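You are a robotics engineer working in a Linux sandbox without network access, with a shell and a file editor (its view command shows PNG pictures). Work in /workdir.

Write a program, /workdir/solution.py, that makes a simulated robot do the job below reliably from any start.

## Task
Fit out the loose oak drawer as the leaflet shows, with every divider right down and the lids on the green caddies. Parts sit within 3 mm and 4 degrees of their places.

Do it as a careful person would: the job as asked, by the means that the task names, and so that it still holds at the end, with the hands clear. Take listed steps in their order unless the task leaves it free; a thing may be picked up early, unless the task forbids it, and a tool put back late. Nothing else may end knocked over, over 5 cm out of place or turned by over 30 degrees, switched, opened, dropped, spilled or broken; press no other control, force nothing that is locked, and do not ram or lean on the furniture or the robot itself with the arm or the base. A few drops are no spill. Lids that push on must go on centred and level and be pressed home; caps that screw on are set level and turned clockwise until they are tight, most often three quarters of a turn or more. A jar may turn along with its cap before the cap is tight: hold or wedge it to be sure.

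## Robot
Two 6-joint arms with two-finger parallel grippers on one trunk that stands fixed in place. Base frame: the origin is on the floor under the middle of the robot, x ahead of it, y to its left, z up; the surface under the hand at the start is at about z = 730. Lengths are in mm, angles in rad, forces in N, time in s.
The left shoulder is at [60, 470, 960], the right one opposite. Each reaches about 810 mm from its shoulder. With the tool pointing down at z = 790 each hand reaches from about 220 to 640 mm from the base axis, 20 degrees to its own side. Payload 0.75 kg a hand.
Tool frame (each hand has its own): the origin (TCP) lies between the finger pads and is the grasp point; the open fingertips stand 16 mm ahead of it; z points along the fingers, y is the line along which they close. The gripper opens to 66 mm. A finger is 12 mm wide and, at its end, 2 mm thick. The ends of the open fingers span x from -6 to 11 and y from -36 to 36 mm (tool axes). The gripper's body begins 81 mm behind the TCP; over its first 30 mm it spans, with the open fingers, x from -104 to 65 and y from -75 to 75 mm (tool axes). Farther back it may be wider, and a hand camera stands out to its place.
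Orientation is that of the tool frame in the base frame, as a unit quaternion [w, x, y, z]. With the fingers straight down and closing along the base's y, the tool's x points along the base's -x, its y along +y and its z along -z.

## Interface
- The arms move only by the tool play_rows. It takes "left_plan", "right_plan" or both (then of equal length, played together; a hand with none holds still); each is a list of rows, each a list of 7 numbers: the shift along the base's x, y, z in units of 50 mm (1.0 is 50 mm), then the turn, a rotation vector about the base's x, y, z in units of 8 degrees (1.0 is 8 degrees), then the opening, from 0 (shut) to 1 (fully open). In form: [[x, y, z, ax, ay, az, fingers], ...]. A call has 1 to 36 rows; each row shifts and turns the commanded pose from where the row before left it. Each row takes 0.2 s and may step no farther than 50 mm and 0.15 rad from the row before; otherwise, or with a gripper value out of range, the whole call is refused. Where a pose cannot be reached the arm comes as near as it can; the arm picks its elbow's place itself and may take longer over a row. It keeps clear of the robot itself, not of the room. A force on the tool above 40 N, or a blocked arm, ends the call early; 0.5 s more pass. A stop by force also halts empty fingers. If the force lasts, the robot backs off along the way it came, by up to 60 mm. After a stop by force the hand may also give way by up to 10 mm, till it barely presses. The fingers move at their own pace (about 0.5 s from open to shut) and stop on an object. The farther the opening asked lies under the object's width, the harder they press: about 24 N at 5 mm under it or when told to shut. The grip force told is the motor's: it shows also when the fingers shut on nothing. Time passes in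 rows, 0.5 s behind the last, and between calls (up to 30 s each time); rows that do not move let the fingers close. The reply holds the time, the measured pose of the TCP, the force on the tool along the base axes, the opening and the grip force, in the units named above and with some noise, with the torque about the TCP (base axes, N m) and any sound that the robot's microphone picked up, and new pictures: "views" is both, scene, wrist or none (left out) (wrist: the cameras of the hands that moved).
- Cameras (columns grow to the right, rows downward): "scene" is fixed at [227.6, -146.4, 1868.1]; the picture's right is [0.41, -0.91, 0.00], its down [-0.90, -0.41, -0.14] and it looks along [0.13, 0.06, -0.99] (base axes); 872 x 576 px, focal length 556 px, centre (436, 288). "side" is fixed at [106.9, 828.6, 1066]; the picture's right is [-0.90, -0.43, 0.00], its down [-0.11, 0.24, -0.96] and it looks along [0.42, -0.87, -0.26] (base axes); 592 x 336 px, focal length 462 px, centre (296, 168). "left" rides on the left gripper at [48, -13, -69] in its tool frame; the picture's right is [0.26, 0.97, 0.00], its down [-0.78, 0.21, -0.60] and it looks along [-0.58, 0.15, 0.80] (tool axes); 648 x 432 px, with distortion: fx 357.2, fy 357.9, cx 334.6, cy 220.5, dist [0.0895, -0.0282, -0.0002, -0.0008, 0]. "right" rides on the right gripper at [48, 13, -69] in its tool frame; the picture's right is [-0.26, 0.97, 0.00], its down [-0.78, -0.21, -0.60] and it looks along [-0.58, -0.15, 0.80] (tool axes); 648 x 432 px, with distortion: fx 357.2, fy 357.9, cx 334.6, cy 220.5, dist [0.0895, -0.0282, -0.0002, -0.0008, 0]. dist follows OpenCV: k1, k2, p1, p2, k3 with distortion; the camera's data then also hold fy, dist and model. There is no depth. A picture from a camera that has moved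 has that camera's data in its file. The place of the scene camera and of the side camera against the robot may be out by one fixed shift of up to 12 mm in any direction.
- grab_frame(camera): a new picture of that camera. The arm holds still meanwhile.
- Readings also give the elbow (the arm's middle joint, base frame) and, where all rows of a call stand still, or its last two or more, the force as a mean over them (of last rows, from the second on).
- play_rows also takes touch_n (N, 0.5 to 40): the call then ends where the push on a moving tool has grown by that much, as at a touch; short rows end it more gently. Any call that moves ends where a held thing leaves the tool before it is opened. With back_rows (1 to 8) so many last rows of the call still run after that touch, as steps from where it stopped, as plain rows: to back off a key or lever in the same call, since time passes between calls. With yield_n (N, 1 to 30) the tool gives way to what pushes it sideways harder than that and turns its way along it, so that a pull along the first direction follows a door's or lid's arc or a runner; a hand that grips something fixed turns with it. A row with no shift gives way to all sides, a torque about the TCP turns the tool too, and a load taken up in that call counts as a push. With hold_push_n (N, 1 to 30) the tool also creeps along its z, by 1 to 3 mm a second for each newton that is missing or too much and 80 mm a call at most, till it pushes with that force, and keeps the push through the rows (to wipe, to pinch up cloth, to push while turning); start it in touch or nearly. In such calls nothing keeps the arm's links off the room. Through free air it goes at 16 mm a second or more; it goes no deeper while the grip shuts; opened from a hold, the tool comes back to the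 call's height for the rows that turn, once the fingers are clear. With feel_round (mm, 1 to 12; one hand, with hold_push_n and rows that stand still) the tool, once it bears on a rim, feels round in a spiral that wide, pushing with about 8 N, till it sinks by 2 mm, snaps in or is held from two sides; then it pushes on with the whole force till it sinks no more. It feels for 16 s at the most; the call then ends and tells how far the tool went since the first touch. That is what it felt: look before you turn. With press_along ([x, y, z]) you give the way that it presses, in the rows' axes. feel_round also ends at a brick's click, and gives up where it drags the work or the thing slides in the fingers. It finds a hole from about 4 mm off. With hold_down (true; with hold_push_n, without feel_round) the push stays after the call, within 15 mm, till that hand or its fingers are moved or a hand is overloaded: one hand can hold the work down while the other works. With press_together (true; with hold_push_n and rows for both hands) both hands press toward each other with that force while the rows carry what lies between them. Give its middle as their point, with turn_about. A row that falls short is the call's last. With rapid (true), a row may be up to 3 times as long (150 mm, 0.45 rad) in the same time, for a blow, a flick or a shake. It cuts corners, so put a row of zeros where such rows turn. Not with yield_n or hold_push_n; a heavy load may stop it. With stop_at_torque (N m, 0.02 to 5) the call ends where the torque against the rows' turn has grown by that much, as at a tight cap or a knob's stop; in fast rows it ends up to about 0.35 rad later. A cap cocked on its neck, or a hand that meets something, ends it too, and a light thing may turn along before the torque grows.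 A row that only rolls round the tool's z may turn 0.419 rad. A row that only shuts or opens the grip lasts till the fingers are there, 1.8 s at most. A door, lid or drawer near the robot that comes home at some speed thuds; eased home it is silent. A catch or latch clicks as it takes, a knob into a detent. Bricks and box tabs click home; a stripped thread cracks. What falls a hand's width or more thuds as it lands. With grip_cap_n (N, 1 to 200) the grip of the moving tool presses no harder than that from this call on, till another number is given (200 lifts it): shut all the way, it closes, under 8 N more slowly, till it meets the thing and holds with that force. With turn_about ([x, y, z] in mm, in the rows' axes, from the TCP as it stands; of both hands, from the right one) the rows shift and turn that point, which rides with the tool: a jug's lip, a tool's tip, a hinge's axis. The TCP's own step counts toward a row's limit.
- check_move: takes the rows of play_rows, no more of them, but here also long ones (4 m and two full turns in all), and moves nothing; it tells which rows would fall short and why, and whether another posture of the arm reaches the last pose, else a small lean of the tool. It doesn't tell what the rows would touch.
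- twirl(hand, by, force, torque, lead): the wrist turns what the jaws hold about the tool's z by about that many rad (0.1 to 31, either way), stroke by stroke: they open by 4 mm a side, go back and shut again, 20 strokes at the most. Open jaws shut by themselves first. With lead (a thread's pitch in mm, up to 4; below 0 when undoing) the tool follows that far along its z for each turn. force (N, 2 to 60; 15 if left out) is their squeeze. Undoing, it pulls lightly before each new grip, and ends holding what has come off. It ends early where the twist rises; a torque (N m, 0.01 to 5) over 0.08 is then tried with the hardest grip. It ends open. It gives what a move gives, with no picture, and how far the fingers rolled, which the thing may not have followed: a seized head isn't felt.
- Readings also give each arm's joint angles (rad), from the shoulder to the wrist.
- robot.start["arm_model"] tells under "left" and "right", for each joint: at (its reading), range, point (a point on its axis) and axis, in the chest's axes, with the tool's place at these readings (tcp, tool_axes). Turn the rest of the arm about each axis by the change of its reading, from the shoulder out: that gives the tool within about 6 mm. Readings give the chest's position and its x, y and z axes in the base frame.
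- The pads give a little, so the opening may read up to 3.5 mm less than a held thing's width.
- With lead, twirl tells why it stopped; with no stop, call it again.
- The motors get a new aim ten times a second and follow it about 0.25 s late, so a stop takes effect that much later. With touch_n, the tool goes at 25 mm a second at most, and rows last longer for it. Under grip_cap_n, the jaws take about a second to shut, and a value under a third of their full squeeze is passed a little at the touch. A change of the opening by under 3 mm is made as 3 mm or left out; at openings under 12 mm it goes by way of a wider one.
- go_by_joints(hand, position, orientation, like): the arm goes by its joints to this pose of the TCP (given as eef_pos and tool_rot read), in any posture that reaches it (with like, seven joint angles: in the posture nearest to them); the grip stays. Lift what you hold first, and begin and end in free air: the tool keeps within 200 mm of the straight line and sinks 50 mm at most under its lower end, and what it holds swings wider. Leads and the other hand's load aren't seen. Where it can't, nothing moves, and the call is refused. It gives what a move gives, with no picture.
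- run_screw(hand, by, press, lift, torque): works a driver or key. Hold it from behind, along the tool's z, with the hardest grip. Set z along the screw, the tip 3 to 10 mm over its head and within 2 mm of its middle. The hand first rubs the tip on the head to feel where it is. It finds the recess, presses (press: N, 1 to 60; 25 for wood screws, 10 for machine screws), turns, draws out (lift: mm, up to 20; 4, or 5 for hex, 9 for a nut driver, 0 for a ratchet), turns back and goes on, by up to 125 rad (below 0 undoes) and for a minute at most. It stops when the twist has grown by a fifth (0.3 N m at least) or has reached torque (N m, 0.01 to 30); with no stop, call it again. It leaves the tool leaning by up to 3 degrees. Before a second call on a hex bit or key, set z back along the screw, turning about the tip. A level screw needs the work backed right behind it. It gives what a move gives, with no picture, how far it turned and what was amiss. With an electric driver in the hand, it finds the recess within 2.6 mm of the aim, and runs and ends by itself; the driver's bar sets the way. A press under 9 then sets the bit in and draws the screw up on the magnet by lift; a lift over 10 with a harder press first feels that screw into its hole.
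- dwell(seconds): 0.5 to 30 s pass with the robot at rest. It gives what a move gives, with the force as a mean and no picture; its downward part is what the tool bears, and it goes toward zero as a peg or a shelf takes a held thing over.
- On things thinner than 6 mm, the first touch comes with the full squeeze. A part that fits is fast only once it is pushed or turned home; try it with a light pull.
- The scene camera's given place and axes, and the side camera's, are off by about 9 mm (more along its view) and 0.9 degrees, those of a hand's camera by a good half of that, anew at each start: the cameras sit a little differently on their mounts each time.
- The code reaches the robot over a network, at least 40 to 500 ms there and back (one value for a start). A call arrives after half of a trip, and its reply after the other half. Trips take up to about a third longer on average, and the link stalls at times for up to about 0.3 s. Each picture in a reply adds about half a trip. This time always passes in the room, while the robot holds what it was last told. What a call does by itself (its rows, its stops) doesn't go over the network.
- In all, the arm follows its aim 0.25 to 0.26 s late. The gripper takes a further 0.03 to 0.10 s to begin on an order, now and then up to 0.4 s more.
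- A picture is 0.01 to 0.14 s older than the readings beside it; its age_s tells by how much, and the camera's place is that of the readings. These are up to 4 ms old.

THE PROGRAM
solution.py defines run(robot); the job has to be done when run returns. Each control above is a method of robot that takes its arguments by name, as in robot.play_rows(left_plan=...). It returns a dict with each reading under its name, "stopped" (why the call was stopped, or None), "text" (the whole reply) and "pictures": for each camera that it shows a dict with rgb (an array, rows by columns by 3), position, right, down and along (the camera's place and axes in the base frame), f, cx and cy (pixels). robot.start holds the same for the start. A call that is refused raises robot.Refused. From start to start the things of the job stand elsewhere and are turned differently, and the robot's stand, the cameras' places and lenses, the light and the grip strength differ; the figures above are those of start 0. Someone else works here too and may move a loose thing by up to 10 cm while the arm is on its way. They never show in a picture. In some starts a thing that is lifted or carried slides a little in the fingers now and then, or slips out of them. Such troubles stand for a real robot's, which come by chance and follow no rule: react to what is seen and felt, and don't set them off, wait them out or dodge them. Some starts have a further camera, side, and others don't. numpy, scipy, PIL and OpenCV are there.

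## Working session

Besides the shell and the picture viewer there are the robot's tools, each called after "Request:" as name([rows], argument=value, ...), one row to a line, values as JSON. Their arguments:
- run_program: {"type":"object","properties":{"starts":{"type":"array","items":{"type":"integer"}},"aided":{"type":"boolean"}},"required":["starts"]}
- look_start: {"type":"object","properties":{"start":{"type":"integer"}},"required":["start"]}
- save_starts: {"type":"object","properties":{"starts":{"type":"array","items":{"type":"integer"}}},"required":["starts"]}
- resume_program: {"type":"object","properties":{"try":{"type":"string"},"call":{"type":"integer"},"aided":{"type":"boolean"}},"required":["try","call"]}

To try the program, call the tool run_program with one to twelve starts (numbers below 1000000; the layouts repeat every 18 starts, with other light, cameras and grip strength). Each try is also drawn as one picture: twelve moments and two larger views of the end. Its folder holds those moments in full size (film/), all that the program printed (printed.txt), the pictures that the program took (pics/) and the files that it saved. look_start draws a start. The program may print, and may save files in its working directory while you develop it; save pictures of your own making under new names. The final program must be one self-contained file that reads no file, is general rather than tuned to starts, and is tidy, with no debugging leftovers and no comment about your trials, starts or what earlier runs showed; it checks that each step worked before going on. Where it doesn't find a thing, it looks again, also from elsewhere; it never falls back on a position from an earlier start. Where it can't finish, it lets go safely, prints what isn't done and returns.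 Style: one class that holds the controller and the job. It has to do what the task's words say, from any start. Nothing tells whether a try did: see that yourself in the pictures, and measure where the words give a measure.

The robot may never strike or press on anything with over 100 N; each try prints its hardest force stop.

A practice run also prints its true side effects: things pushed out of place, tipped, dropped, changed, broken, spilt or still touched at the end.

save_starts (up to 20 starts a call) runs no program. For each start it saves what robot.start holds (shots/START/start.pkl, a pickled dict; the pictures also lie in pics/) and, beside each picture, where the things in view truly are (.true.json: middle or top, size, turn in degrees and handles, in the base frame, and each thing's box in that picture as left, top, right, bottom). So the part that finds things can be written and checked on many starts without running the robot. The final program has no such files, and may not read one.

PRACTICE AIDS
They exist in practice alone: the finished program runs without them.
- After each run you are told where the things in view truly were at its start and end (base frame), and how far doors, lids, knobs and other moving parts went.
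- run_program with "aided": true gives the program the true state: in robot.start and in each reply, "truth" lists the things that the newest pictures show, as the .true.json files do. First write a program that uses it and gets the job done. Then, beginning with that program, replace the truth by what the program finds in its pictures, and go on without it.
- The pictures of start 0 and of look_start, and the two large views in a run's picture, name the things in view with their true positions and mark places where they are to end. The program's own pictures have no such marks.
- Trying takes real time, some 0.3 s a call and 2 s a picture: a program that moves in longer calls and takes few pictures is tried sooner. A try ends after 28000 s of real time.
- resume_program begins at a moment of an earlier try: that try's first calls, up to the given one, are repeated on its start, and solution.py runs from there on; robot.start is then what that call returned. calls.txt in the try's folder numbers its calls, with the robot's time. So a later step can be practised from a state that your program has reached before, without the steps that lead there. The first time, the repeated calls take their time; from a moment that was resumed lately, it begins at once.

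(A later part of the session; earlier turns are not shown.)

```bash
cd /workdir && cat src/30_vision.py
```

```text
# ---------------------------------------------------------------- pictures

FINEST = 2.2             # pixels a mm; no edge is sharper than that
WIDE = (7, 6, 4, 3, 2, 1.5, 1.5)    # pixels; how far off edges are sought, round by round


def make_view(picture):
    """A picture with its camera; `free` marks the pixels that the robot itself does not cover."""
    left, _, right = np.linalg.svd(np.array([picture["right"], picture["down"], picture["along"]]).T)
    rgb = np.asarray(picture["rgb"])
    return Record(pose=pose(picture["position"], left @ right), rgb=rgb,
                  image=cv2.GaussianBlur(rgb.astype(np.float32), (0, 0), 0.6),
                  focal=np.array([picture["f"], picture.get("fy", picture["f"])]),
                  centre=np.array([picture["cx"], picture["cy"]]) - 0.5,
                  dist=np.array(picture.get("dist", np.zeros(5)), float),
                  free=np.ones(rgb.shape[:2], bool), gain=np.ones(3), gradients={})


def project(view, points, camera=None):
    """Pixels of points; what lies behind the camera or far beside it lands outside the picture."""
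    camera = view.pose if camera is None else camera
    local = (points - camera[..., None, :3, 3]) @ camera[..., :3, :3]
    flat = np.clip(local[..., :2] / np.maximum(local[..., 2:], 1e-3), -30, 30)
    square = np.minimum((flat * flat).sum(-1, keepdims=True), 2.0)
    return flat * (1 + view.dist[0] * square + view.dist[1] * square ** 2) * view.focal + view.centre


def sight_lines(view, pixels):
    """Unit directions of pixels, in base axes."""
    bent = flat = (pixels - view.centre) / view.focal
    for _ in range(4):
        square = (flat * flat).sum(-1, keepdims=True)
        flat = bent / (1 + view.dist[0] * square + view.dist[1] * square ** 2)
    return unit(np.concatenate([flat, np.ones_like(flat[..., :1])], -1)) @ view.pose[:3, :3].T


def lookup(table, pixels, outside=0):
    """Entries of a table of the picture's size at the nearest pixels."""
    column, row = np.moveaxis(np.rint(pixels).astype(int), -1, 0)
    inside = (column >= 0) & (column < table.shape[1]) & (row >= 0) & (row < table.shape[0])
    values = table[row * inside, column * inside]
    values[~inside] = outside
    return values


def edge_samples(view, thing, world, spacing):
    """Points on the thing's edges that the view shows: places, directions, and the colour step to expect.

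    Close to the camera, where edges look round, `zoom` pixels count as one. Edges that fall together in the
    picture each have a `share` of it."""
    eye, edges = view.pose[:3, 3], place(thing.pose, thing.shape.edges)
    spans = edges[:, 1] - edges[:, 0]
    length = np.linalg.norm(np.cross(spans, unit(edges.mean(1) - eye)), axis=1)
    pixels = length * np.minimum(view.focal[0] / np.linalg.norm(edges.mean(1) - eye, axis=1), FINEST)
    counts = np.minimum(np.where(pixels > 3, np.ceil(pixels / spacing), 0), 80).astype(int)
    which = np.repeat(np.arange(len(edges)), counts)
    part = (np.arange(len(which)) - np.repeat(np.cumsum(counts) - counts, counts) + 0.5) / counts[which]
    points = edges[which, 0] + spans[which] * part[:, None]
    keep = np.flatnonzero(lookup(view.free, project(view, points)))
    distance = np.linalg.norm(points[keep] - eye, axis=1)
    shown = cast(world, eye, unit(points[keep] - eye))[0] > distance - 0.2
    points, along, scale = points[keep[shown]], unit(spans[which[keep[shown]]]), view.focal[0] / distance[shown]
    zoom = np.maximum(scale / FINEST, 1)
    across = unit(np.cross(along, points - eye)) * (1.3 * zoom / scale)[:, None]
    depth, material, up = (values.reshape(2, -1) for values in
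                           cast(world, eye, unit(np.r_[points - across, points + across] - eye)))
    in_shadow = (up > 0.7) & (up[::-1] < 0.3) & (material != material[::-1]) & (depth < distance[shown] + 6).all(0)
    colours = shade(material, up) * view.gain * np.where(in_shadow, 0.55, 1)[..., None]
    step = (colours[1] - colours[0]) * ((material != UNKNOWN).all(0) * (1 - 0.3 * in_shadow.any(0)))[:, None]
    samples = Record(points=place(inverse(thing.pose), points), along=along @ thing.pose[:3, :3],
                     across=across @ thing.pose[:3, :3], step=step, zoom=zoom, which=which[keep[shown]])
    pixels, normal = edge_normals(view, thing, samples)
    aside, ahead = (np.abs(axis @ pixels.T - (axis * pixels).sum(1, keepdims=True)) / zoom[:, None]
                    for axis in (normal, normal[:, ::-1] * [-1, 1]))
    twins = (aside < 2) & (ahead < spacing / 2) & (np.abs(normal @ normal.T) > 0.95)
    samples.share = 1 / (1 + (twins & (samples.which != samples.which[:, None])).any(1))
    return samples


def edge_levers(view, points, normal):
    """By how many pixels edge points move along their normals in the picture, for a mm along each base axis."""
    depth = (points - view.pose[:3, 3]) @ view.pose[:3, 2]
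    lever = normal @ view.pose[:3, :2].T
    lever -= ((points - view.pose[:3, 3]) * lever).sum(1, keepdims=True) / depth[:, None] * view.pose[:3, 2]
    return lever * (view.focal[0] / depth)[:, None]


def edge_normals(view, thing, samples):
    """The pixels of edge samples, and the directions across the edges in the picture."""
    pixels, ahead, beside = (project(view, place(thing.pose, samples.points + shift))
                             for shift in (0, samples.along, samples.across))
    normal = unit(ahead - pixels)[:, ::-1] * [-1, 1]
    return pixels, normal * np.sign(((beside - pixels) * normal).sum(1))[:, None]


def information(view, thing, world):
    """How firmly the view would fix the thing's pose: the inverse of a covariance."""
    samples = edge_samples(view, thing, world, 9)
    points = place(thing.pose, samples.points)
    lever = edge_levers(view, points, edge_normals(view, thing, samples)[1]) / samples.zoom[:, None]
    rows = np.c_[lever, np.cross(points - thing.pose[:3, 3], lever)]
    crowd = (np.abs(samples.along @ samples.along.T) > 0.9).sum(1)
    return (rows.T * np.clip(np.linalg.norm(samples.step, axis=1) / 60, 0.3, 1) / (1 + crowd / 8)) @ rows


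def match_edges(view, thing, samples, reach):
    """Looks across each edge sample for the edge in the picture, up to `reach` pixels off."""
    points = place(thing.pose, samples.points)
    pixels, normal = edge_normals(view, thing, samples)
    stride = normal * samples.zoom[:, None]
    tangent = stride[:, ::-1] * [-1, 1]
    stops = np.arange(-np.ceil(reach) - 1, np.ceil(reach) + 1.1, 0.5)
    line = pixels[:, None] + stops[:, None] * stride[:, None]
    profile = sum(cv2.remap(view.image, (line + shift * tangent[:, None]).astype(np.float32), None,
                            cv2.INTER_CUBIC, borderMode=cv2.BORDER_REPLICATE) for shift in (-1.5, 0, 1.5)) / 3
    slope = profile[:, 2:] - profile[:, :-2]
    contrast = np.linalg.norm(samples.step, axis=1)
    signed = contrast > 25
    response = np.where(signed[:, None], (slope * unit(samples.step)[:, None]).sum(2),
                        0.6 * np.linalg.norm(slope, axis=2))
    middle, stops = response[:, 1:-1], stops[2:-2]
    peak = (middle >= response[:, :-2]) & (middle > response[:, 2:]) & (middle > 2.5)
    peak &= lookup(view.free, line[:, 2:-2])
    score = peak * np.sqrt(np.abs(middle)) * np.exp(-(stops / (reach + 0.5)) ** 2)
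    best, rows = score.argmax(1), np.arange(len(points))
    before, top, after = (response[rows, best + k] for k in range(3))
    error = stops[best] + 0.25 * (before - after) / np.minimum(before - 2 * top + after, -1e-6)
    weight = (score.max(1) > 0) * np.minimum(top / 14, 1) * np.where(signed, 1, 0.6 if reach < 3.5 else 0.2)
    return Record(points=points, error=np.where(weight > 0, error, 9), weight=weight, contrast=contrast,
                  lever=edge_levers(view, points, normal) / samples.zoom[:, None])


def gradients(view, blur):
    """The picture's colour gradients at about this blur, scaled so that an edge gives its step."""
    blur = 2 ** (np.clip(np.round(2 * np.log2(blur)), -1, 7) / 2)
    if blur not in view.gradients:
        smooth = cv2.GaussianBlur(view.image, (0, 0), blur) * np.float32(0.313 * np.hypot(blur, 1))
        view.gradients[blur] = np.stack([cv2.Sobel(smooth, -1, 1, 0), cv2.Sobel(smooth, -1, 0, 1)], 2).astype(np.int16)
    return view.gradients[blur]


def edge_support(view, thing, samples, poses, tolerance):
    """How many of the thing's edge samples the picture bears out, within some mm, for each of these nearby poses."""
    normal = edge_normals(view, thing, samples)[1]
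    tangent = normal[:, ::-1] * [-1, 1]
    scale = view.focal[0] / np.median(np.linalg.norm(place(thing.pose, samples.points) - view.pose[:3, 3], axis=1))
    spots = project(view, place(poses, samples.points))
    slope = lookup(gradients(view, tolerance * scale), spots)
    across, along = (slope[:, :, 0] * axis[:, :1] + slope[:, :, 1] * axis[:, 1:]
                     for axis in (normal.astype(np.float32), tangent.astype(np.float32)))
    signed = np.linalg.norm(samples.step, axis=1) > 25
    strength = np.where(signed, np.einsum("knc,nc->kn", across, unit(samples.step).astype(np.float32)),
                        0.5 * np.linalg.norm(across, axis=2))
    strength = np.maximum(strength - np.linalg.norm(along, axis=2), 0)
    weight = samples.share * np.where(signed, 1, 0.5)
    return np.where(lookup(view.free, spots), strength / (strength + 18) - 0.25, 0) @ weight


def search(views, thing, world, doubt, knock):
    """Moves a thing to the pose that the edges in the pictures bear out best: within its doubt, or as far
    beyond that as a knock may have taken it."""
    random, origin, found = np.random.default_rng(0), thing.pose, []
    root, firmness = np.linalg.cholesky(3 * doubt + knock), np.linalg.inv([doubt, doubt + knock])
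    stages = [(1.3, 2.5, 2000), (0.5, 1.7, 900), (0.25, 1.1, 500), (0.1, 0.7, 300)]
    for first in (0, 2):
        kept, thing.pose = np.zeros((1, 6)), origin
        for width, tolerance, count in stages[first:]:
            noise = random.normal(size=(count, 6)) * random.choice([0.5, 1, 1.5], (count, 1))
            steps = np.r_[kept, np.resize(kept, (count, 6)) + width * noise @ root.T]
            near, far = (steps @ firmness * steps).sum(2)
            poses, score = all_moved(origin, steps), -1.5 * np.log1p(near / 9) - 0.25 * far
            for view in views:
                samples = edge_samples(view, thing, world, 9)
                if len(samples.points):
                    score += edge_support(view, thing, samples, poses, tolerance)
            order = np.argsort(-score)
            kept, thing.pose = steps[order[:int(40 * width) + 3]], poses[order[0]]
        found.append((score.max(), thing.pose))
    thing.pose = max(found, key=lambda result: result[0])[1]


def fit(views, things, world, doubts, reaches, knocks=(), spacing=6):
    """Moves cameras and things until the things' edges lie on the edges in the pictures.

    `doubts` pairs each camera or thing that may move with the covariance of its present pose; for the first of
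    them, `knocks` tell how much farther they may have been knocked. Each gets the covariance of the result;
    each view and thing gets the number of edge samples that were `seen` and the share that `agree`."""
    slot = {id(item): slice(6 * k, 6 * k + 6) for k, (item, _) in enumerate(doubts)}
    origins = [item.pose for item, _ in doubts]
    firmness = block_diag(np.zeros((0, 0)), *[np.linalg.inv(doubt) for _, doubt in doubts])
    for (thing, doubt), knock in zip(doubts, knocks):
        search(views, thing, world, doubt, knock)
    for round_, reach in enumerate(reaches):
        if round_ % 2 == 0:
            pairs = [(view, thing, edge_samples(view, thing, world, spacing)) for view in views for thing in things]
            pairs = [pair for pair in pairs if len(pair[2].points)]
        rows, errors, weights = [np.zeros((0, len(firmness)))], [[]], [[]]
        for item in views + things:
            item.seen, item.agree = 0.0, 0.0
        for view, thing, samples in pairs:
            match = match_edges(view, thing, samples, reach)
            levers = np.zeros((len(match.error), len(firmness)))
            for item, sign in ((thing, 1), (view, -1)):
                if id(item) in slot:
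                    arm = match.points - item.pose[:3, 3]
                    levers[:, slot[id(item)]] = sign * np.c_[match.lever, np.cross(arm, match.lever)]
            rows.append(levers)
            errors.append(match.error)
            weights.append(match.weight * samples.share)
            clear = match.contrast > 30 * view.gain.mean()
            for item in (view, thing):
                item.seen += clear.sum()
                item.agree += (clear * (np.abs(match.error) < 1.2) * np.minimum(2 * match.weight, 1)).sum()
        rows, errors, weights = np.concatenate(rows), np.concatenate(errors), np.concatenate(weights)
        drift = np.concatenate([offset(item.pose, origin) for (item, _), origin in zip(doubts, origins)] + [[]])
        step = np.zeros(len(firmness))
        for width in (0.6, 0.4, 0.3, 0.25):
            prior = firmness.copy()
            for own, (_, doubt), knock in zip(slot.values(), doubts, knocks):
                surprise = (drift + step)[own] @ firmness[own, own] @ (drift + step)[own]
                prior[own, own] = np.linalg.inv(doubt + knock * np.clip((surprise - 6) / 90, 0, 1))
            trust = weights / (1 + ((errors - rows @ step) / max(width * reach, 1.1)) ** 2) ** 2 / max(2, reach - 4)
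            normal = (rows.T * trust) @ rows + prior
            step = np.linalg.solve(normal, rows.T @ (trust * errors) - prior @ drift)
        for item, _ in doubts:
            item.pose = moved(item.pose, step[slot[id(item)]])
    covariance = np.linalg.inv(normal)
    for item, _ in doubts:
        item.covariance = covariance[slot[id(item)], slot[id(item)]]
    for item in views + things:
        item.agree /= max(item.seen, 1)


def cover(view, hulls, margin):
    """Takes convex bodies out of the view's free pixels."""
    mask = np.zeros(view.free.shape, np.uint8)
    for hull in hulls:
        depth = (hull - view.pose[:3, 3]) @ view.pose[:3, 2] - 6
        front, back = depth > 0, depth <= 0
        share = (depth[front, None] / (depth[front, None] - depth[back]))[..., None]
        cuts = hull[front, None] * (1 - share) + hull[back] * share
        if front.any():
            pixels = project(view, np.r_[hull[front], cuts.reshape(-1, 3)])
            cv2.fillConvexPoly(mask, cv2.convexHull(pixels.astype(np.int32)), 1)
    view.free &= cv2.dilate(mask, np.ones((2 * margin + 1,) * 2, np.uint8)) == 0


def render(view, world, pixels):
    """The colours that the known things would give these pixels, where these are and their material."""
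    directions = sight_lines(view, pixels)
    reach, material, up = cast(world, view.pose[:3, 3], directions)
    return shade(material, up), view.pose[:3, 3] + directions * np.minimum(reach, 5e3)[:, None], material


def pixel_grid(view, pitch):
    pixels = np.stack(np.meshgrid(*[np.arange(pitch // 2, n, pitch) for n in view.free.shape[::-1]]), -1)
    return pixels.reshape(-1, 2).astype(float)


def tone(colours):
    """Two hues and a brightness, each scaled by how much it varies over one surface."""
    red, green, blue = np.moveaxis(np.log(colours + np.float32(12)), -1, 0)
    return np.stack([(red - green) / 0.08, (green - blue) / 0.09, (red + green) / 0.55], -1)


def balance(view, world):
    """Finds the camera's gain in each colour from the known surfaces in the view."""
    pixels = pixel_grid(view, 10)
    pixels = pixels[lookup(view.free, pixels)]
    colours, _, material = render(view, world, pixels)
    seen = lookup(view.image, pixels)
    usable = (material != UNKNOWN) & (seen.max(1) < 250)
    if usable.sum() > 30:
        ratio = np.log((seen[usable] + 4) / (colours[usable] + 4))
        view.gain = np.exp(np.median(ratio[:, 1]) + np.median(ratio - ratio[:, 1:2], axis=0))


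def aim(view, world):
    """Moves a badly known camera until the known surfaces have the colours that the picture shows there."""
    random, root, origin = np.random.default_rng(0), np.linalg.cholesky(view.doubt), view.pose
    picture, pixels = tone(cv2.GaussianBlur(view.image, (0, 0), 1.5)), pixel_grid(view, 15)
    kept = np.zeros((1, 6))
    for width, count in ((1.2, 3000), (0.6, 1200), (0.35, 900), (0.2, 700), (0.1, 500), (0.05, 300)):
        colours, points, material = render(view, world, pixels)
        draws = np.r_[kept, np.resize(kept, (count, 6)) + width * random.normal(size=(count, 6))]
        cameras, costs = all_moved(origin, draws @ root.T), []
        for some in np.array_split(cameras, 6):
            spots = project(view, points[material != UNKNOWN], some)
            shown = lookup(view.free, spots)[..., None]
            gap = lookup(picture, spots) - tone(colours[material != UNKNOWN]).astype(np.float32)
            gap -= (gap * shown).sum(1, keepdims=True) / np.maximum(shown.sum(1, keepdims=True), 1)
            cost = (np.minimum((gap * gap).sum(2, keepdims=True), 9) * shown).sum((1, 2))
            costs.append((cost + 400) / (shown.sum((1, 2)) + 60))
        order = np.argsort(np.concatenate(costs) + 0.004 * (draws ** 2).sum(1))
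        kept, view.pose = draws[order[:int(25 * width) + 3]], cameras[order[0]]


def register(views, landmarks, doubts, knocks, world):
    """Fits hand cameras and the things in doubt to the pictures. Where that leaves a picture badly explained,
    its camera may be farther off than its doubt allows; a second try first places it by the landmarks alone."""
    unsure = max(np.degrees(np.sqrt(view.doubt[3:, 3:].trace())) for view in views)
    for view in views:
        if unsure > 1.5:
            aim(view, world)
        balance(view, world)
    things = [thing for thing, _ in doubts]
    items, tries = views + things, []
    origins = [item.pose for item in items]
    while True:
        fit(views, landmarks[:1] + things, world, [*doubts, *((view, view.doubt) for view in views)],
            (16, 12, 9, 7) * bool(unsure > 0.6) + WIDE[1:], knocks * bool(unsure < 0.6))
        tries.append((sum(view.agree * view.seen for view in views) / (1 + sum(view.seen for view in views))
                      - 0.03 * len(tries), [dict(vars(item)) for item in items]))
        lost = [view for view in views if view.agree < 0.7 and view.seen > 80]
        if not lost or len(tries) == 2 or unsure > 0.6:
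            break
        for item, origin in zip(items, origins):
            item.pose = origin
        for view in lost:
            fit([view], landmarks, world, [(view, view.doubt + spread(3, 0.7))], (14, 11, 9) + WIDE)
    for item, state in zip(items, max(tries, key=lambda result: result[0])[1]):
        vars(item).update(state)
    return unsure < 0.6
```

```bash
cd /workdir && cat src/32_finding.py src/35_planning.py
```

```text
# ---------------------------------------------------------------- finding things anywhere

# How far the tone of each material's top and sides strays, in the units of `tone`.
TONE_SPREAD = np.array([[[0.5, 0.42, 0.8], [0.85, 0.8, 1.4]]] * 5 + [[[1.5, 2.6, 1.8]] * 2, [[2.0, 1.8, 2.6]] * 2])
HUNTING_ORDER = (*OAK_DIVIDERS, "long divider", "lid", "walnut caddy", "green caddy", "short divider")
FLIPS = np.array([np.eye(4), turn(X, 180), turn(X, 90), turn(X, -90), turn(Y, 90), turn(Y, -90)])
EDGE_WIDTH = 20.0        # an edge counts as much as a strip of surface this wide
KNOB_WEIGHT = 3.0        # brass tells more than wood, of which there is much about


def sweep(view, thing, world, mm, degrees):
    """Slides and turns a big thing over a wide range to where the picture shows its edges."""
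    for count, tolerance in ((12, mm / 14), (6, 3.0)):
        steps = np.linspace(-1, 1, 2 * count + 1)
        poses = np.array([pose([x * mm, y * mm, 0]) @ thing.pose @ turn(Z, angle * degrees)
                          for x, y, angle in block(steps, steps, steps[::2])])
        samples = edge_samples(view, thing, world, 25)
        thing.pose = poses[np.concatenate([edge_support(view, thing, samples, some, tolerance)
                                           for some in np.array_split(poses, 8)]).argmax()]
        mm, degrees = mm / 8, degrees / 5


def make_evidence(view, world):
    """A coarser view that tells for each pixel how badly each material, as a top, slope or side, explains it."""
    shrink = 2 if view.dist.any() else 1
    image = cv2.resize(view.rgb.astype(np.float32), None, fx=1 / shrink, fy=1 / shrink, interpolation=cv2.INTER_AREA)
    coarse = Record(pose=view.pose, focal=view.focal / shrink, centre=(view.centre + 0.5) / shrink - 0.5,
                    dist=view.dist, image=image, gradients={}, free=view.free[::shrink, ::shrink], view=view)
    tones, costs = tone(image / view.gain), []
    for top, side, widths in zip(tone(TOP_COLOUR), tone(SIDE_COLOUR), TONE_SPREAD):
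        gaps = (tones - np.array([top, side])[:, None, None]) / widths[:, None, None]
        gaps[0, ..., 2] *= np.where(gaps[0, ..., 2] < 0, 0.6, 1)    # shadows fall on tops
        as_top, as_side = np.float32((gaps * gaps).sum(3) / 2 + np.log(widths).sum(1)[:, None, None])
        costs += [as_top, np.minimum(as_top, as_side), as_side]
    least = np.min(costs, axis=0)
    coarse.costs = np.stack([np.minimum(cost - least, 6).astype(np.float16) for cost in costs], 2)
    coarse.costs[..., [3 * OAK, 3 * PLY]] *= image.max(2, keepdims=True) < 249    # glare takes the hue from pale wood
    coarse.rays = sight_lines(coarse, pixel_grid(coarse, 1)).astype(np.float32)
    coarse.depth, coarse.surface = np.full(image.shape[:2], np.inf), np.full(image.shape[:2], 3 * UNKNOWN, np.uint8)
    explain(coarse, world)
    coarse.free = coarse.free & (coarse.surface < 3 * UNKNOWN)
    return coarse


def surface_kind(material, up):
    return (3 * material + (up < 0.95) + (up < 0.3)).astype(np.uint8)


def explain(evidence, things):
    """Adds things to what is known in a view. Their blurred outlines tell little about other things."""
    depth, material, up = (values.reshape(evidence.depth.shape)
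                           for values in cast(things, evidence.pose[:3, 3], evidence.rays))
    evidence.surface = np.where(depth < evidence.depth, surface_kind(material, up), evidence.surface)
    evidence.depth = np.minimum(depth, evidence.depth)
    usual, in_other_light = (np.take_along_axis(evidence.costs, kinds[..., None], 2)[..., 0]
                             for kinds in (evidence.surface, evidence.surface // 3 * 3 + 1))
    known = np.minimum(usual, in_other_light + 1)
    evidence.outline = cv2.morphologyEx(evidence.surface, cv2.MORPH_GRADIENT, np.ones((3, 3), np.uint8)) > 0
    evidence.known = np.minimum(known, np.where(evidence.outline, 1, 3))


def surface_samples(shape, random, count=200):
    """Random points on a part, with their normals, their materials, and whether they lie over a hollow."""
    sizes = shape.solids[:, 1] - shape.solids[:, 0]
    areas = (sizes.prod(1, keepdims=True) / sizes).ravel()
    solid, axis = np.divmod(np.searchsorted(areas.cumsum(), (np.arange(count) + 0.5) * areas.sum() / count), 3)
    pairs, sides = np.divmod(np.arange(count), 2)
    share = (pairs[:, None] * [0.8192, 0.6710, 0.5497] + random.random(3)) % 1    # evenly spread
    share[np.arange(count), axis] = sides
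    points, normals = shape.solids[solid, 0] + share * sizes[solid], np.eye(3)[axis] * (2 * sides - 1)[:, None]

    def inside(boxes, depth):
        return (np.abs((points - depth * normals)[:, None] - boxes.mean(1)) <= np.ptp(boxes, axis=1) / 2).all(2)

    bare = ~inside(shape.solids, -0.1).any(1) & (inside(shape.solids, 0.1).argmax(1) == solid)
    under = inside(shape.boxes, 0.1)
    points, materials = points[bare], shape.materials[under.argmax(1)][bare]
    knob = materials == BRASS
    points[knob] += 0.4 * (shape.bounds[1] * Z - points[knob])    # it is slimmer than its box
    return Record(points=points, normals=normals[bare], hollow=~under.any(1)[bare],
                  materials=np.where(materials == UNKNOWN, shape.materials[0], materials),
                  area=2 * areas.sum() / count * np.where(knob, KNOB_WEIGHT, 1))


def outline_samples(shape, count=110):
    """Points on a part's edges, with their directions and the faces of its main box that they lie on."""
    spans = shape.edges[:, 1] - shape.edges[:, 0]
    ends = np.linalg.norm(spans, axis=1).cumsum()
    marks = (np.arange(count) + 0.5) * ends[-1] / count
    which = np.searchsorted(ends, marks)
    points = shape.edges[which, 1] - unit(spans[which]) * (ends[which] - marks)[:, None]
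    faces = np.isclose(points, shape.solids[0, 1]) * 1.0 - np.isclose(points, shape.solids[0, 0])
    return Record(points=points, along=unit(spans[which]), faces=faces, length=ends[-1] / count)


def spots_in(evidence, points):
    """The pixels of points, and whether nothing known hides them."""
    pixels = project(evidence, points)
    distance = np.linalg.norm(points - evidence.pose[:3, 3], axis=-1)
    return pixels, lookup(evidence.free, pixels) & (distance < lookup(evidence.depth, pixels) + 3)


def support_for(evidences, shape, poses, tolerance, random):
    """For each pose of a part: by how much it would explain the pictures better, and how much of it they show.
    Of many poses, a view weighs only those that are `near` a clue."""
    surface, outline = surface_samples(shape, random), outline_samples(shape)
    support, shown = np.zeros((2, len(poses)))
    for evidence in evidences:
        some = np.flatnonzero(lookup(evidence.near, project(evidence, poses[:, :3, 3]))) if len(poses) > 1 else [0]
        axes = poses[some, :3, :3]
        eyes = (evidence.pose[:3, 3] - poses[some, None, :3, 3]) @ axes
        pixels, clear = spots_in(evidence, place(poses[some], surface.points))
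        weight = np.maximum((unit(eyes - surface.points) * surface.normals).sum(2), 0) * surface.area * clear
        kinds = surface_kind(surface.materials, axes[:, 2] @ surface.normals.T * ~surface.hollow)
        column, row = np.moveaxis(np.rint(pixels).astype(int) * clear[..., None], 2, 0)
        gains = np.maximum(evidence.known[row, column] - evidence.costs[row, column, kinds], -3)
        support[some] += (weight * gains).sum(1)
        shown[some] += weight.sum(1)

        pixels, clear = spots_in(evidence, place(poses[some], outline.points))
        tangent = unit(project(evidence, place(poses[some], outline.points + outline.along)) - pixels)[..., None]
        slope = lookup(gradients(evidence, tolerance / 2), pixels)
        across = slope[:, :, 0] * tangent[:, :, 1] - slope[:, :, 1] * tangent[:, :, 0]
        along = (slope * tangent).sum(2)
        strength = np.maximum(np.linalg.norm(across, axis=2) - 1.5 * np.linalg.norm(along, axis=2), 0)
        clear &= ((eyes - outline.points) * outline.faces > 0).any(2)
        worth = np.minimum(strength / (strength + 18) - 0.25, np.where(lookup(evidence.outline, pixels), 0, 1))
        support[some] += EDGE_WIDTH * outline.length * (clear * worth).sum(1)
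    return support, shown


def presence(evidences, part):
    """How much better the pictures are explained with the part than without it: in all, and for each mm^2 shown."""
    (support,), (shown,) = support_for(evidences, part.shape, part.pose[None], 1.5, np.random.default_rng(0))
    return support, support / (shown + 300)


def ground_of(world, board):
    """A function that gives the height of the known things at points, a little inside their outlines."""
    origin, eye = board.pose[:2, 3] - [260, 660], board.pose[:3, 3] + 1e6 * Z
    spots = block(origin[0] + 2.5 * np.arange(290), origin[1] + 2.5 * np.arange(540), [BOARD_TOP])
    world = [obstacle(thing.shape.solids, thing.pose) if thing.kind.endswith("caddy") else thing for thing in world]
    heights = (eye[2] - cast(world, eye, unit(spots - eye))[0] * unit(eye - spots)[:, 2]).reshape(290, 540).T
    heights = cv2.erode(np.maximum(heights, 0).astype(np.float32), np.ones((3, 3), np.uint8))
    return lambda points: lookup(heights, (points[..., :2] - origin) / 2.5)


def clues_for(shape, evidences, ground):
    """Where the views show a material of the part and nothing known explains it: rows of place, line of sight
    and material."""
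    clues, materials = [], np.setdiff1d(shape.materials, [UNKNOWN])
    for evidence in evidences:
        odd = (evidence.known[..., None] - evidence.costs[..., 3 * materials] > 1.5) & evidence.free[..., None]
        evidence.near = cv2.distanceTransform(np.uint8(~odd.any(2)), cv2.DIST_L1, 3) < 150
        pixel, which = np.nonzero(odd.reshape(-1, len(materials)))
        rays = evidence.rays[pixel]
        clues.append(np.c_[evidence.pose[:3, 3] + rays * evidence.depth.ravel()[pixel, None], rays, materials[which]])
    clues = np.concatenate(clues)
    return clues[(np.abs(ground(clues) - clues[:, 2]) < 60) & (clues[:, 5] < -0.2)]


def few_per_place(poses, most):
    """The poses, without those that come after so many others in the same square of the bench."""
    taken, kept = Counter(), []
    for where in poses:
        square = tuple(where[:2, 3] // 70)
        taken[square] += 1
        kept += [where] * (taken[square] <= most)
    return np.array(kept)


def hunt(shape, evidences, ground, clues, shunned, random):
    """The resting pose of a part, away from the shunned spots, that best explains the clues."""
    def rest(poses):
        points = place(poses, shape.outline)
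        poses[:, 2, 3] += (ground(points) - points[..., 2]).max(1)
        return poses

    surface, sizes = surface_samples(shape, random), np.ptp(shape.solids[0], axis=0) / 2
    levers, count = np.sqrt(sizes @ sizes - sizes ** 2), 6000
    squares = np.c_[clues[:, :2] // 70, clues[:, 6]]
    _, group, crowd = np.unique(squares, axis=0, return_inverse=True, return_counts=True)
    chances = crowd[group.ravel()] ** -0.5    # so that small patches get their turn
    spots, rays, materials = np.split(random.choice(clues, count, p=chances / chances.sum()), (3, 6), axis=1)
    angles = np.c_[random.uniform(0, 360, count), random.choice([0, 90, 180], count, p=[0.6, 0.3, 0.1])]
    tilts = random.normal(size=(count, 3)) * np.minimum(22 / levers, 0.5) * (random.random((count, 1)) < 0.3)
    poses = np.tile(np.eye(4), (count, 1, 1))
    poses[:, :3, :3] = (Rotation.from_euler("ZX", angles, degrees=True) * Rotation.from_rotvec(tilts)).as_matrix()
    on_top = (poses[:, 2, :3] @ surface.normals.T > 0.5) & ~surface.hollow & (surface.materials == materials)
    arms = (poses[:, :3, :3] @ surface.points[(on_top * random.random(on_top.shape)).argmax(1), :, None])[..., 0]
    poses[:, :3, 3] = spots - arms
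    heights = rest(poses)[:, 2, 3] + arms[:, 2]
    poses[:, :3, 3] = spots + rays * ((heights - spots[:, 2]) / rays[:, 2])[:, None] - arms
    count = 700
    for tolerance, kept in ((6, 100), (5, 70), (4, 50), (3, 30), (2.5, 20), (2, 10), (1.5, 5), (1.5, 3), (1.5, 1)):
        support = support_for(evidences, shape, rest(poses), tolerance, random)[0]
        for spot in shunned:
            support -= 1e6 * (np.linalg.norm(poses[:, :3, 3] - spot, axis=1) < 60)
        tilted, overturned = np.abs(poses[:, 2, :3]).max(1) < 0.99999, poses[:, 2, 2] < 0.7
        order = np.argsort(np.abs(support) * (0.1 * tilted + 0.15 * overturned * (len(shape.symmetries) == 4)) - support)
        poses = np.resize(few_per_place(poses[order], 4)[:kept], (count, 4, 4))
        steps = random.normal(size=(count, 7)) * np.exp(-4 * random.random((count, 7))) * 8 * tolerance
        steps[:kept] = 0
        poses[kept:] = poses[kept:] @ random.choice(FLIPS, count - kept, p=[0.85, 0.07, 0.02, 0.02, 0.02, 0.02])
        tilts = steps[:, 3:6] / levers * (random.random((count, 1)) < 0.3)
        poses[:, :3, 3] += (poses[:, :3, :3] @ (steps[:, :3] * np.sqrt(sizes / sizes.max()))[..., None])[..., 0]
        yaws = Rotation.from_rotvec(np.outer(steps[:, 6] / levers.max(), Z))
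        poses[:, :3, :3] = yaws.as_matrix() @ poses[:, :3, :3] @ Rotation.from_rotvec(tilts).as_matrix()
    return poses[0]


def seek(shape, evidences, world, ground, guesses, random):
    """The part, in a guessed pose or resting anywhere, that the pictures bear out best; None without a sign of it.
    Where the colours suit a part but the edges do not, it is hunted again elsewhere."""
    def weigh(where):
        part = make_thing(shape, where)
        if presence(evidences, part)[1] > 0:
            fit([evidence.view for evidence in evidences], [part], world + [part],
                [(part, spread(3, 8 if shape.kind == "lid" else 4))], (9, 8) * (shape.kind == "lid") + WIDE, spacing=8)
            support, density = presence(evidences, part)
            part.quality = part.agree * part.seen / (part.seen + 10)
            part.merit = support * (0.1 + part.quality)
            candidates.extend([part] * bool(support > 1500 and density > 0.3))

    clues, candidates, shunned = clues_for(shape, evidences, ground), [], []
    for where in guesses:
        weigh(where)
    while len(clues) > 10 and len(shunned) < min(len(evidences) + 1, 6):
        where = hunt(shape, evidences, ground, clues, shunned, random)
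        weigh(where)
        shunned.append(where[:3, 3])
        clues = clues[np.linalg.norm(clues[:, :2] - where[:2, 3], axis=1) > 50]
        if any(part.quality > 0.5 for part in candidates):
            break
    return max(candidates, key=lambda part: part.merit, default=None)


def notch_support(views, world, where, notch):
    """By how much the pictures show a gap in a divider here, and not the same wood as on both sides of it."""
    x, z = notch
    points = np.r_[block([x], (-2, 0, 2), [2 * z]), block([x], (-4, 4), z * np.array([0.5, 0.9, 1.3, 1.7]))]
    normals = np.where(np.abs(points[:, 1:2]) == 4, np.sign(points) * Y, np.sign(z) * Z) @ where[:3, :3].T
    points, support = place(where, np.r_[points, points - 7.3 * X, points + 7.3 * X]), 0.0
    for view in views:
        rays, pixels = points - view.pose[:3, 3], project(view, points)
        distance = np.linalg.norm(rays, axis=1)
        shown = lookup(view.free, pixels) & (cast(world, view.pose[:3, 3], unit(rays))[0] > distance - 1)
        weight = shown.reshape(3, -1).all(0) * np.maximum(-(unit(rays[:len(normals)]) * normals).sum(1) - 0.15, 0)
        middle, *sides = np.log(lookup(view.image, pixels) + 12).reshape(3, -1, 3)
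        contrast = np.abs(sides - middle).max(2).min(0)
        support += weight @ ((contrast - 0.07) / (contrast + 0.07)) * min(view.focal[0] / distance[0], 1.5)
    return support


def tell_notches(views, part, world):
    """Gives a divider the kind and the way round whose notches the pictures bear out; returns by what margin."""
    results, others = [], [thing for thing in world if thing is not part]
    for kind, flip in itertools.product(OAK_DIVIDERS if part.kind in OAK_DIVIDERS else [part.kind],
                                        (np.eye(4), turn(X, 180), turn(Z, 180), turn(Y, 180))):
        if flip[0, 0] > 0 or len(SHAPES[kind].symmetries) == 1:
            support = sum(notch_support(views, others, part.pose @ flip, notch) for notch in NOTCHES[kind])
            results.append((support, kind, part.pose @ flip))
    results.sort(key=lambda result: -result[0])
    support, part.kind, part.pose = results[0]
    part.shape = SHAPES[part.kind]
    return support - results[1][0]


# ---------------------------------------------------------------- grasps and routes

HAND_OVER_COST, SLIDE_COST = 2.5, 2.5


def holds_on(shape):
    """The boxes by which a part can be pinched, each with the axis across the pads, a way for the fingers to come
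    in, how deep they reach, a cost, and how much wider than the box they may open."""
    def holds(box, across, ways, depth, cost=0.0, twist=0, spare=FULL_OPENING):
        return [Record(box=box, across=across, inward=way, depth=depth, cost=cost, twist=turn(Z, twist), spare=spare)
                for way in ways if way @ across == 0]

    body, any_way = shape.solids[0], (X, -X, Y, -Y, Z, -Z)
    if shape.kind == "lid":
        found = [holds(body, Y, any_way, 12, 4, twist) for twist in (0, 90)]
        found += [holds(shape.solids[-1], Y, [-Z], 13, twist % 90 / 150, twist) for twist in (0, 45, 90, 135)]
    elif shape.kind.endswith("caddy"):
        found = [holds(body, Y, any_way, 12, 0, twist) for twist in (0, 90)]
        found += [holds(corners((-27, 27, 22, 27, -29, 29)), Y, [-Z], 18, 0.3, twist) for twist in (0, 90, 180, 270)]
    else:
        found = [holds(body, Y, any_way, 18), holds(body, Z, (Y, -Y), 6.5, 1.5)]
        if shape.kind == "short divider":
            found += [holds(body, Y, any_way, 12, 0.5), holds(body, Y, any_way, 8, 3)]
        middles, (z, *_) = zip(*NOTCHES[shape.kind])
        ends = np.sort([*body[:, 0], *np.add(middles, GROOVE), *np.subtract(middles, GROOVE)]).reshape(-1, 2)
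        found += [holds(corners((*tooth, -4, 4, z - 8, z + 8)), X, (Y, -Y), depth, cost, spare=7)    # by a notch
                  for tooth in ends if np.ptp(tooth) < 56 for depth, cost in ((6.5, 4), (4, 6))]
    return sum(found, [])


def grasps_on(shape):
    """The ways to pinch a part: the tool's pose in the part's frame, the width between the pads and a cost."""
    grasps, itself, is_divider = [], [obstacle(shape.boxes, np.eye(4))], shape.kind in NOTCHES
    for hold in holds_on(shape):
        along = np.cross(hold.across, hold.inward)
        width, height, length = np.ptp(hold.box, axis=0) @ np.abs([hold.across, hold.inward, along]).T
        depth, room = min(hold.depth, height + 3), int(length / 2 - 14)
        by_notch, is_knob = hold.spare < FULL_OPENING, shape.kind == "lid" and width < 20
        shifts = np.linspace(-room, room, 5 + 2 * (room // 55)) if length > 60 else (-2, 0, 2) if by_notch else [0]
        leans = (0, -6, 6, -14, 14, -24, 24) if by_notch else (0, -12, 12, -24, 24, -34, 34, -45, 45)
        for shift, lean, side in itertools.product(shifts, leans, (-1, 1)):
            sine, cosine = np.sin(np.radians(lean)), np.cos(np.radians(lean))
            approach = hold.inward * cosine + along * sine
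            pad = hold.box.mean(0) + along * shift + hold.inward * (depth - height / 2 - 4 * cosine - 5 * abs(sine))
            axes = np.c_[np.cross(side * hold.across, approach), side * hold.across, approach]
            tool = hold.twist @ pose(pad - (TIP - 4) * approach - 2 * axes[:, 0], axes)
            patch = pad + block((-6, 0, 6), (-1, 1), [0]) @ [along, hold.across * (width / 2 - 1), hold.inward]
            on_wood = ((patch[:, None] >= shape.boxes[:, 0]) & (patch[:, None] <= shape.boxes[:, 1])).all(2).any(1)
            fingers_clear = is_knob or clearance(place(tool, hand_points(width + 2)), itself) > 0.5
            if (on_wood.all() or not is_divider or by_notch) and fingers_clear and (
                    clearance(place(tool, PALM_POINTS), itself) > 7):
                cost = hold.cost + (shift / 90) ** 2 + (lean / 40) ** 2
                grasps.append(Record(pose=tool, width=width, depth=depth, cost=cost, spare=hold.spare,
                                     plain=lean in (0, -34, 34) and cost < 3.2 and depth > 11.5 + is_divider))
    return grasps


def lined_up(grasp, miss, share=0.0):
    """A part's pose in the tool's frame when the tool is off its grasp by `miss`; the pads leave only a share
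    of what lies across them."""
    return inverse(grasp.pose @ moved(np.eye(4), offset(miss, np.eye(4)) * np.resize([1, share], 6)))


def stance_cost(arm, tool, opening, obstacles):
    """What it costs to have the hand there, coming from behind it or from above."""
    cost = strain(arm, tool)
    if cost == np.inf or tool[2, 2] > -0.6 or strain(arm, pose(20 * Z) @ tool) == np.inf:
        return np.inf
    room = clearance(place(tool, hand_points(opening)), obstacles, 6)
    if room < 0.8:
        return np.inf
    behind = np.r_[place(tool, PALM_POINTS), place(tool @ pose(-30 * Z), hand_points(opening))]
    room_behind = clearance(behind, obstacles, 15)
    return np.inf if room_behind < 4 else cost + (1 - room / 6) ** 2 + 2 * (1 - room_behind / 15) ** 2


def askew(part, grasp, roll, yaw):
    """A grasp on a divider's faces with the hand turned off them, so that the closing fingers right the part.
    Gives the tool's pose in the part's frame and the room that the part takes between the pads."""
    mouth = pose((TIP - grasp.depth) * Z)
    tool = grasp.pose @ mouth @ turn(X, roll) @ turn(Z, yaw) @ inverse(mouth)
    points = place(inverse(tool), part.shape.skin)
    across = points[(np.abs(points[:, 0] - 2) < 7 + 0.45 * (TIP - points[:, 2])) & (points[:, 2] < TIP + 2), 1]
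    return tool @ pose(Y * (across.min() + across.max()) / 2), np.ptp(across)


def ways_to_pick(arms, part, grasps, obstacles, rough=False):
    """For each hand and grasp that can take the part: the cost, the tool's pose on the part and the opening."""
    ways = {}
    for arm, (index, grasp) in itertools.product(arms.values(), enumerate(grasps)):
        nominal = part.pose @ grasp.pose
        if nominal[2, 2] > -0.2 or np.linalg.norm(span(arm, nominal)) > LONGEST + 140 * rough:
            continue
        skews = itertools.product((0, -14, 14, -26, 26, -36, 36, -45, 45), (0, -20, 20, -40, 40))
        best = Record(cost=np.inf)
        for roll, yaw in skews if rough and grasp.width == 8 else [(0, 0)]:
            extra = grasp.cost / 2 + bool(roll or yaw) * (1.5 + (roll / 25) ** 2 + (yaw / 25) ** 2)
            if extra > best.cost or np.linalg.norm(span(arm, nominal @ turn(X, roll) @ turn(Z, yaw))) > LONGEST + 10:
                continue
            tool, width = askew(part, grasp, roll, yaw) if roll or yaw else (grasp.pose, grasp.width)
            tested = part.pose @ tool @ pose(-3 * Z * (grasp.depth < 5))    # a shallow grasp may find its own depth
            for spare, risk in ((22, 0), (9, 0.7)):
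                opening = min(width + min(spare, grasp.spare), FULL_OPENING)
                cost = stance_cost(arm, tested, opening, obstacles) + extra + risk
                if cost < best.cost:
                    best = ways[arm.hand, index] = Record(cost=cost, tool=tool, opening=opening)
    return ways


def ways_to_put(arms, grasps, targets, obstacles):
    """For each hand and grasp that can bring the part to one of the target poses: the cost and that target."""
    ways = {}
    for arm, (index, grasp), target in itertools.product(arms.values(), enumerate(grasps), targets):
        cost = stance_cost(arm, target.pose @ grasp.pose, grasp.width + 8, obstacles) + grasp.cost
        if cost < ways.get((arm.hand, index), Record(cost=np.inf)).cost:
            ways[arm.hand, index] = Record(cost=cost, target=target)
    return ways


def fit_together(given, taken):
    """Whether two hands have room to hold a part by these two grasps at once."""
    if given.pose[:3, 2] @ taken.pose[:3, 2] > 0.75 and np.linalg.norm(given.pose[:3, 3] - taken.pose[:3, 3]) < 70:
        return False
    giver = hand_obstacle(given.pose, given.width + 16)
    return clearance(place(taken.pose, hand_points(taken.width + 16)), [giver], 9) == 9


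def meeting(giver, given, taker, taken):
    """The pose in which a part can pass from one grasp to another, or None."""
    wrists = {arm.hand: place(grasp, -HAND * Z) for arm, grasp in ((giver, given), (taker, taken))}
    left = unit(wrists["left"] - wrists["right"])
    up = -given[:3, 2] - taken[:3, 2] + 0.05 * given[:3, 0]
    up = unit(up - left * (left @ up))
    level = inverse(pose((given[:3, 3] + taken[:3, 3]) / 2, np.c_[np.cross(left, up), left, up]))
    best, least = None, np.inf
    for ahead, yaw, pitch in itertools.product((330, 390), (0, -25, 25), (0, -25)):
        where = pose([ahead, 0, BOARD_TOP + 215]) @ turn(Z, yaw) @ turn(Y, pitch) @ level
        cost = (abs(yaw) + abs(pitch)) / 100
        for (arm, grasp), back in itertools.product(((giver, given), (taker, taken)), (0, 55)):
            cost += strain(arm, where @ grasp @ pose(-back * Z)) if cost < least else 0
        if cost < least:
            best, least = where, cost
    return best


def find_route(arms, grasps, starts, ends):
    """The cheapest series of holds (hand, grasp) that leads from a start to an end by hand-overs, and its cost."""
    def rest(hold):
        return ends[hold].cost if hold in ends else HAND_OVER_COST + cheapest[hold[0]]

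    cheapest = {hand: min([way.cost + HAND_OVER_COST * (hold[0] == hand) for hold, way in ends.items()] + [np.inf])
                for hand in arms}
    queue = sorted((way.cost + rest(hold), way.cost, (hold,)) for hold, way in starts.items())
    reached, tries = set(), 0
    while queue and ends and tries < 8000:
        total, cost, route = heapq.heappop(queue)
        hand, index = route[-1]
        if route[-1] in reached:
            continue
        if len(route) > 1:
            tries += 1
            giver, given, taken = arms[route[-2][0]], grasps[route[-2][1]], grasps[index]
            if not fit_together(given, taken) or meeting(giver, given.pose, arms[hand], taken.pose) is None:
                continue
        if route[-1] in ends:
            return route, total
        reached.add(route[-1])
        for hold in itertools.product([OTHER[hand]], range(len(grasps))):
            if hold in ends or grasps[hold[1]].plain and len(route) < 3:
                onward = cost + HAND_OVER_COST + (0 if hold in ends else grasps[hold[1]].cost / 2)
                heapq.heappush(queue, (onward + rest(hold), onward, route + (hold,)))
    return None, np.inf
```

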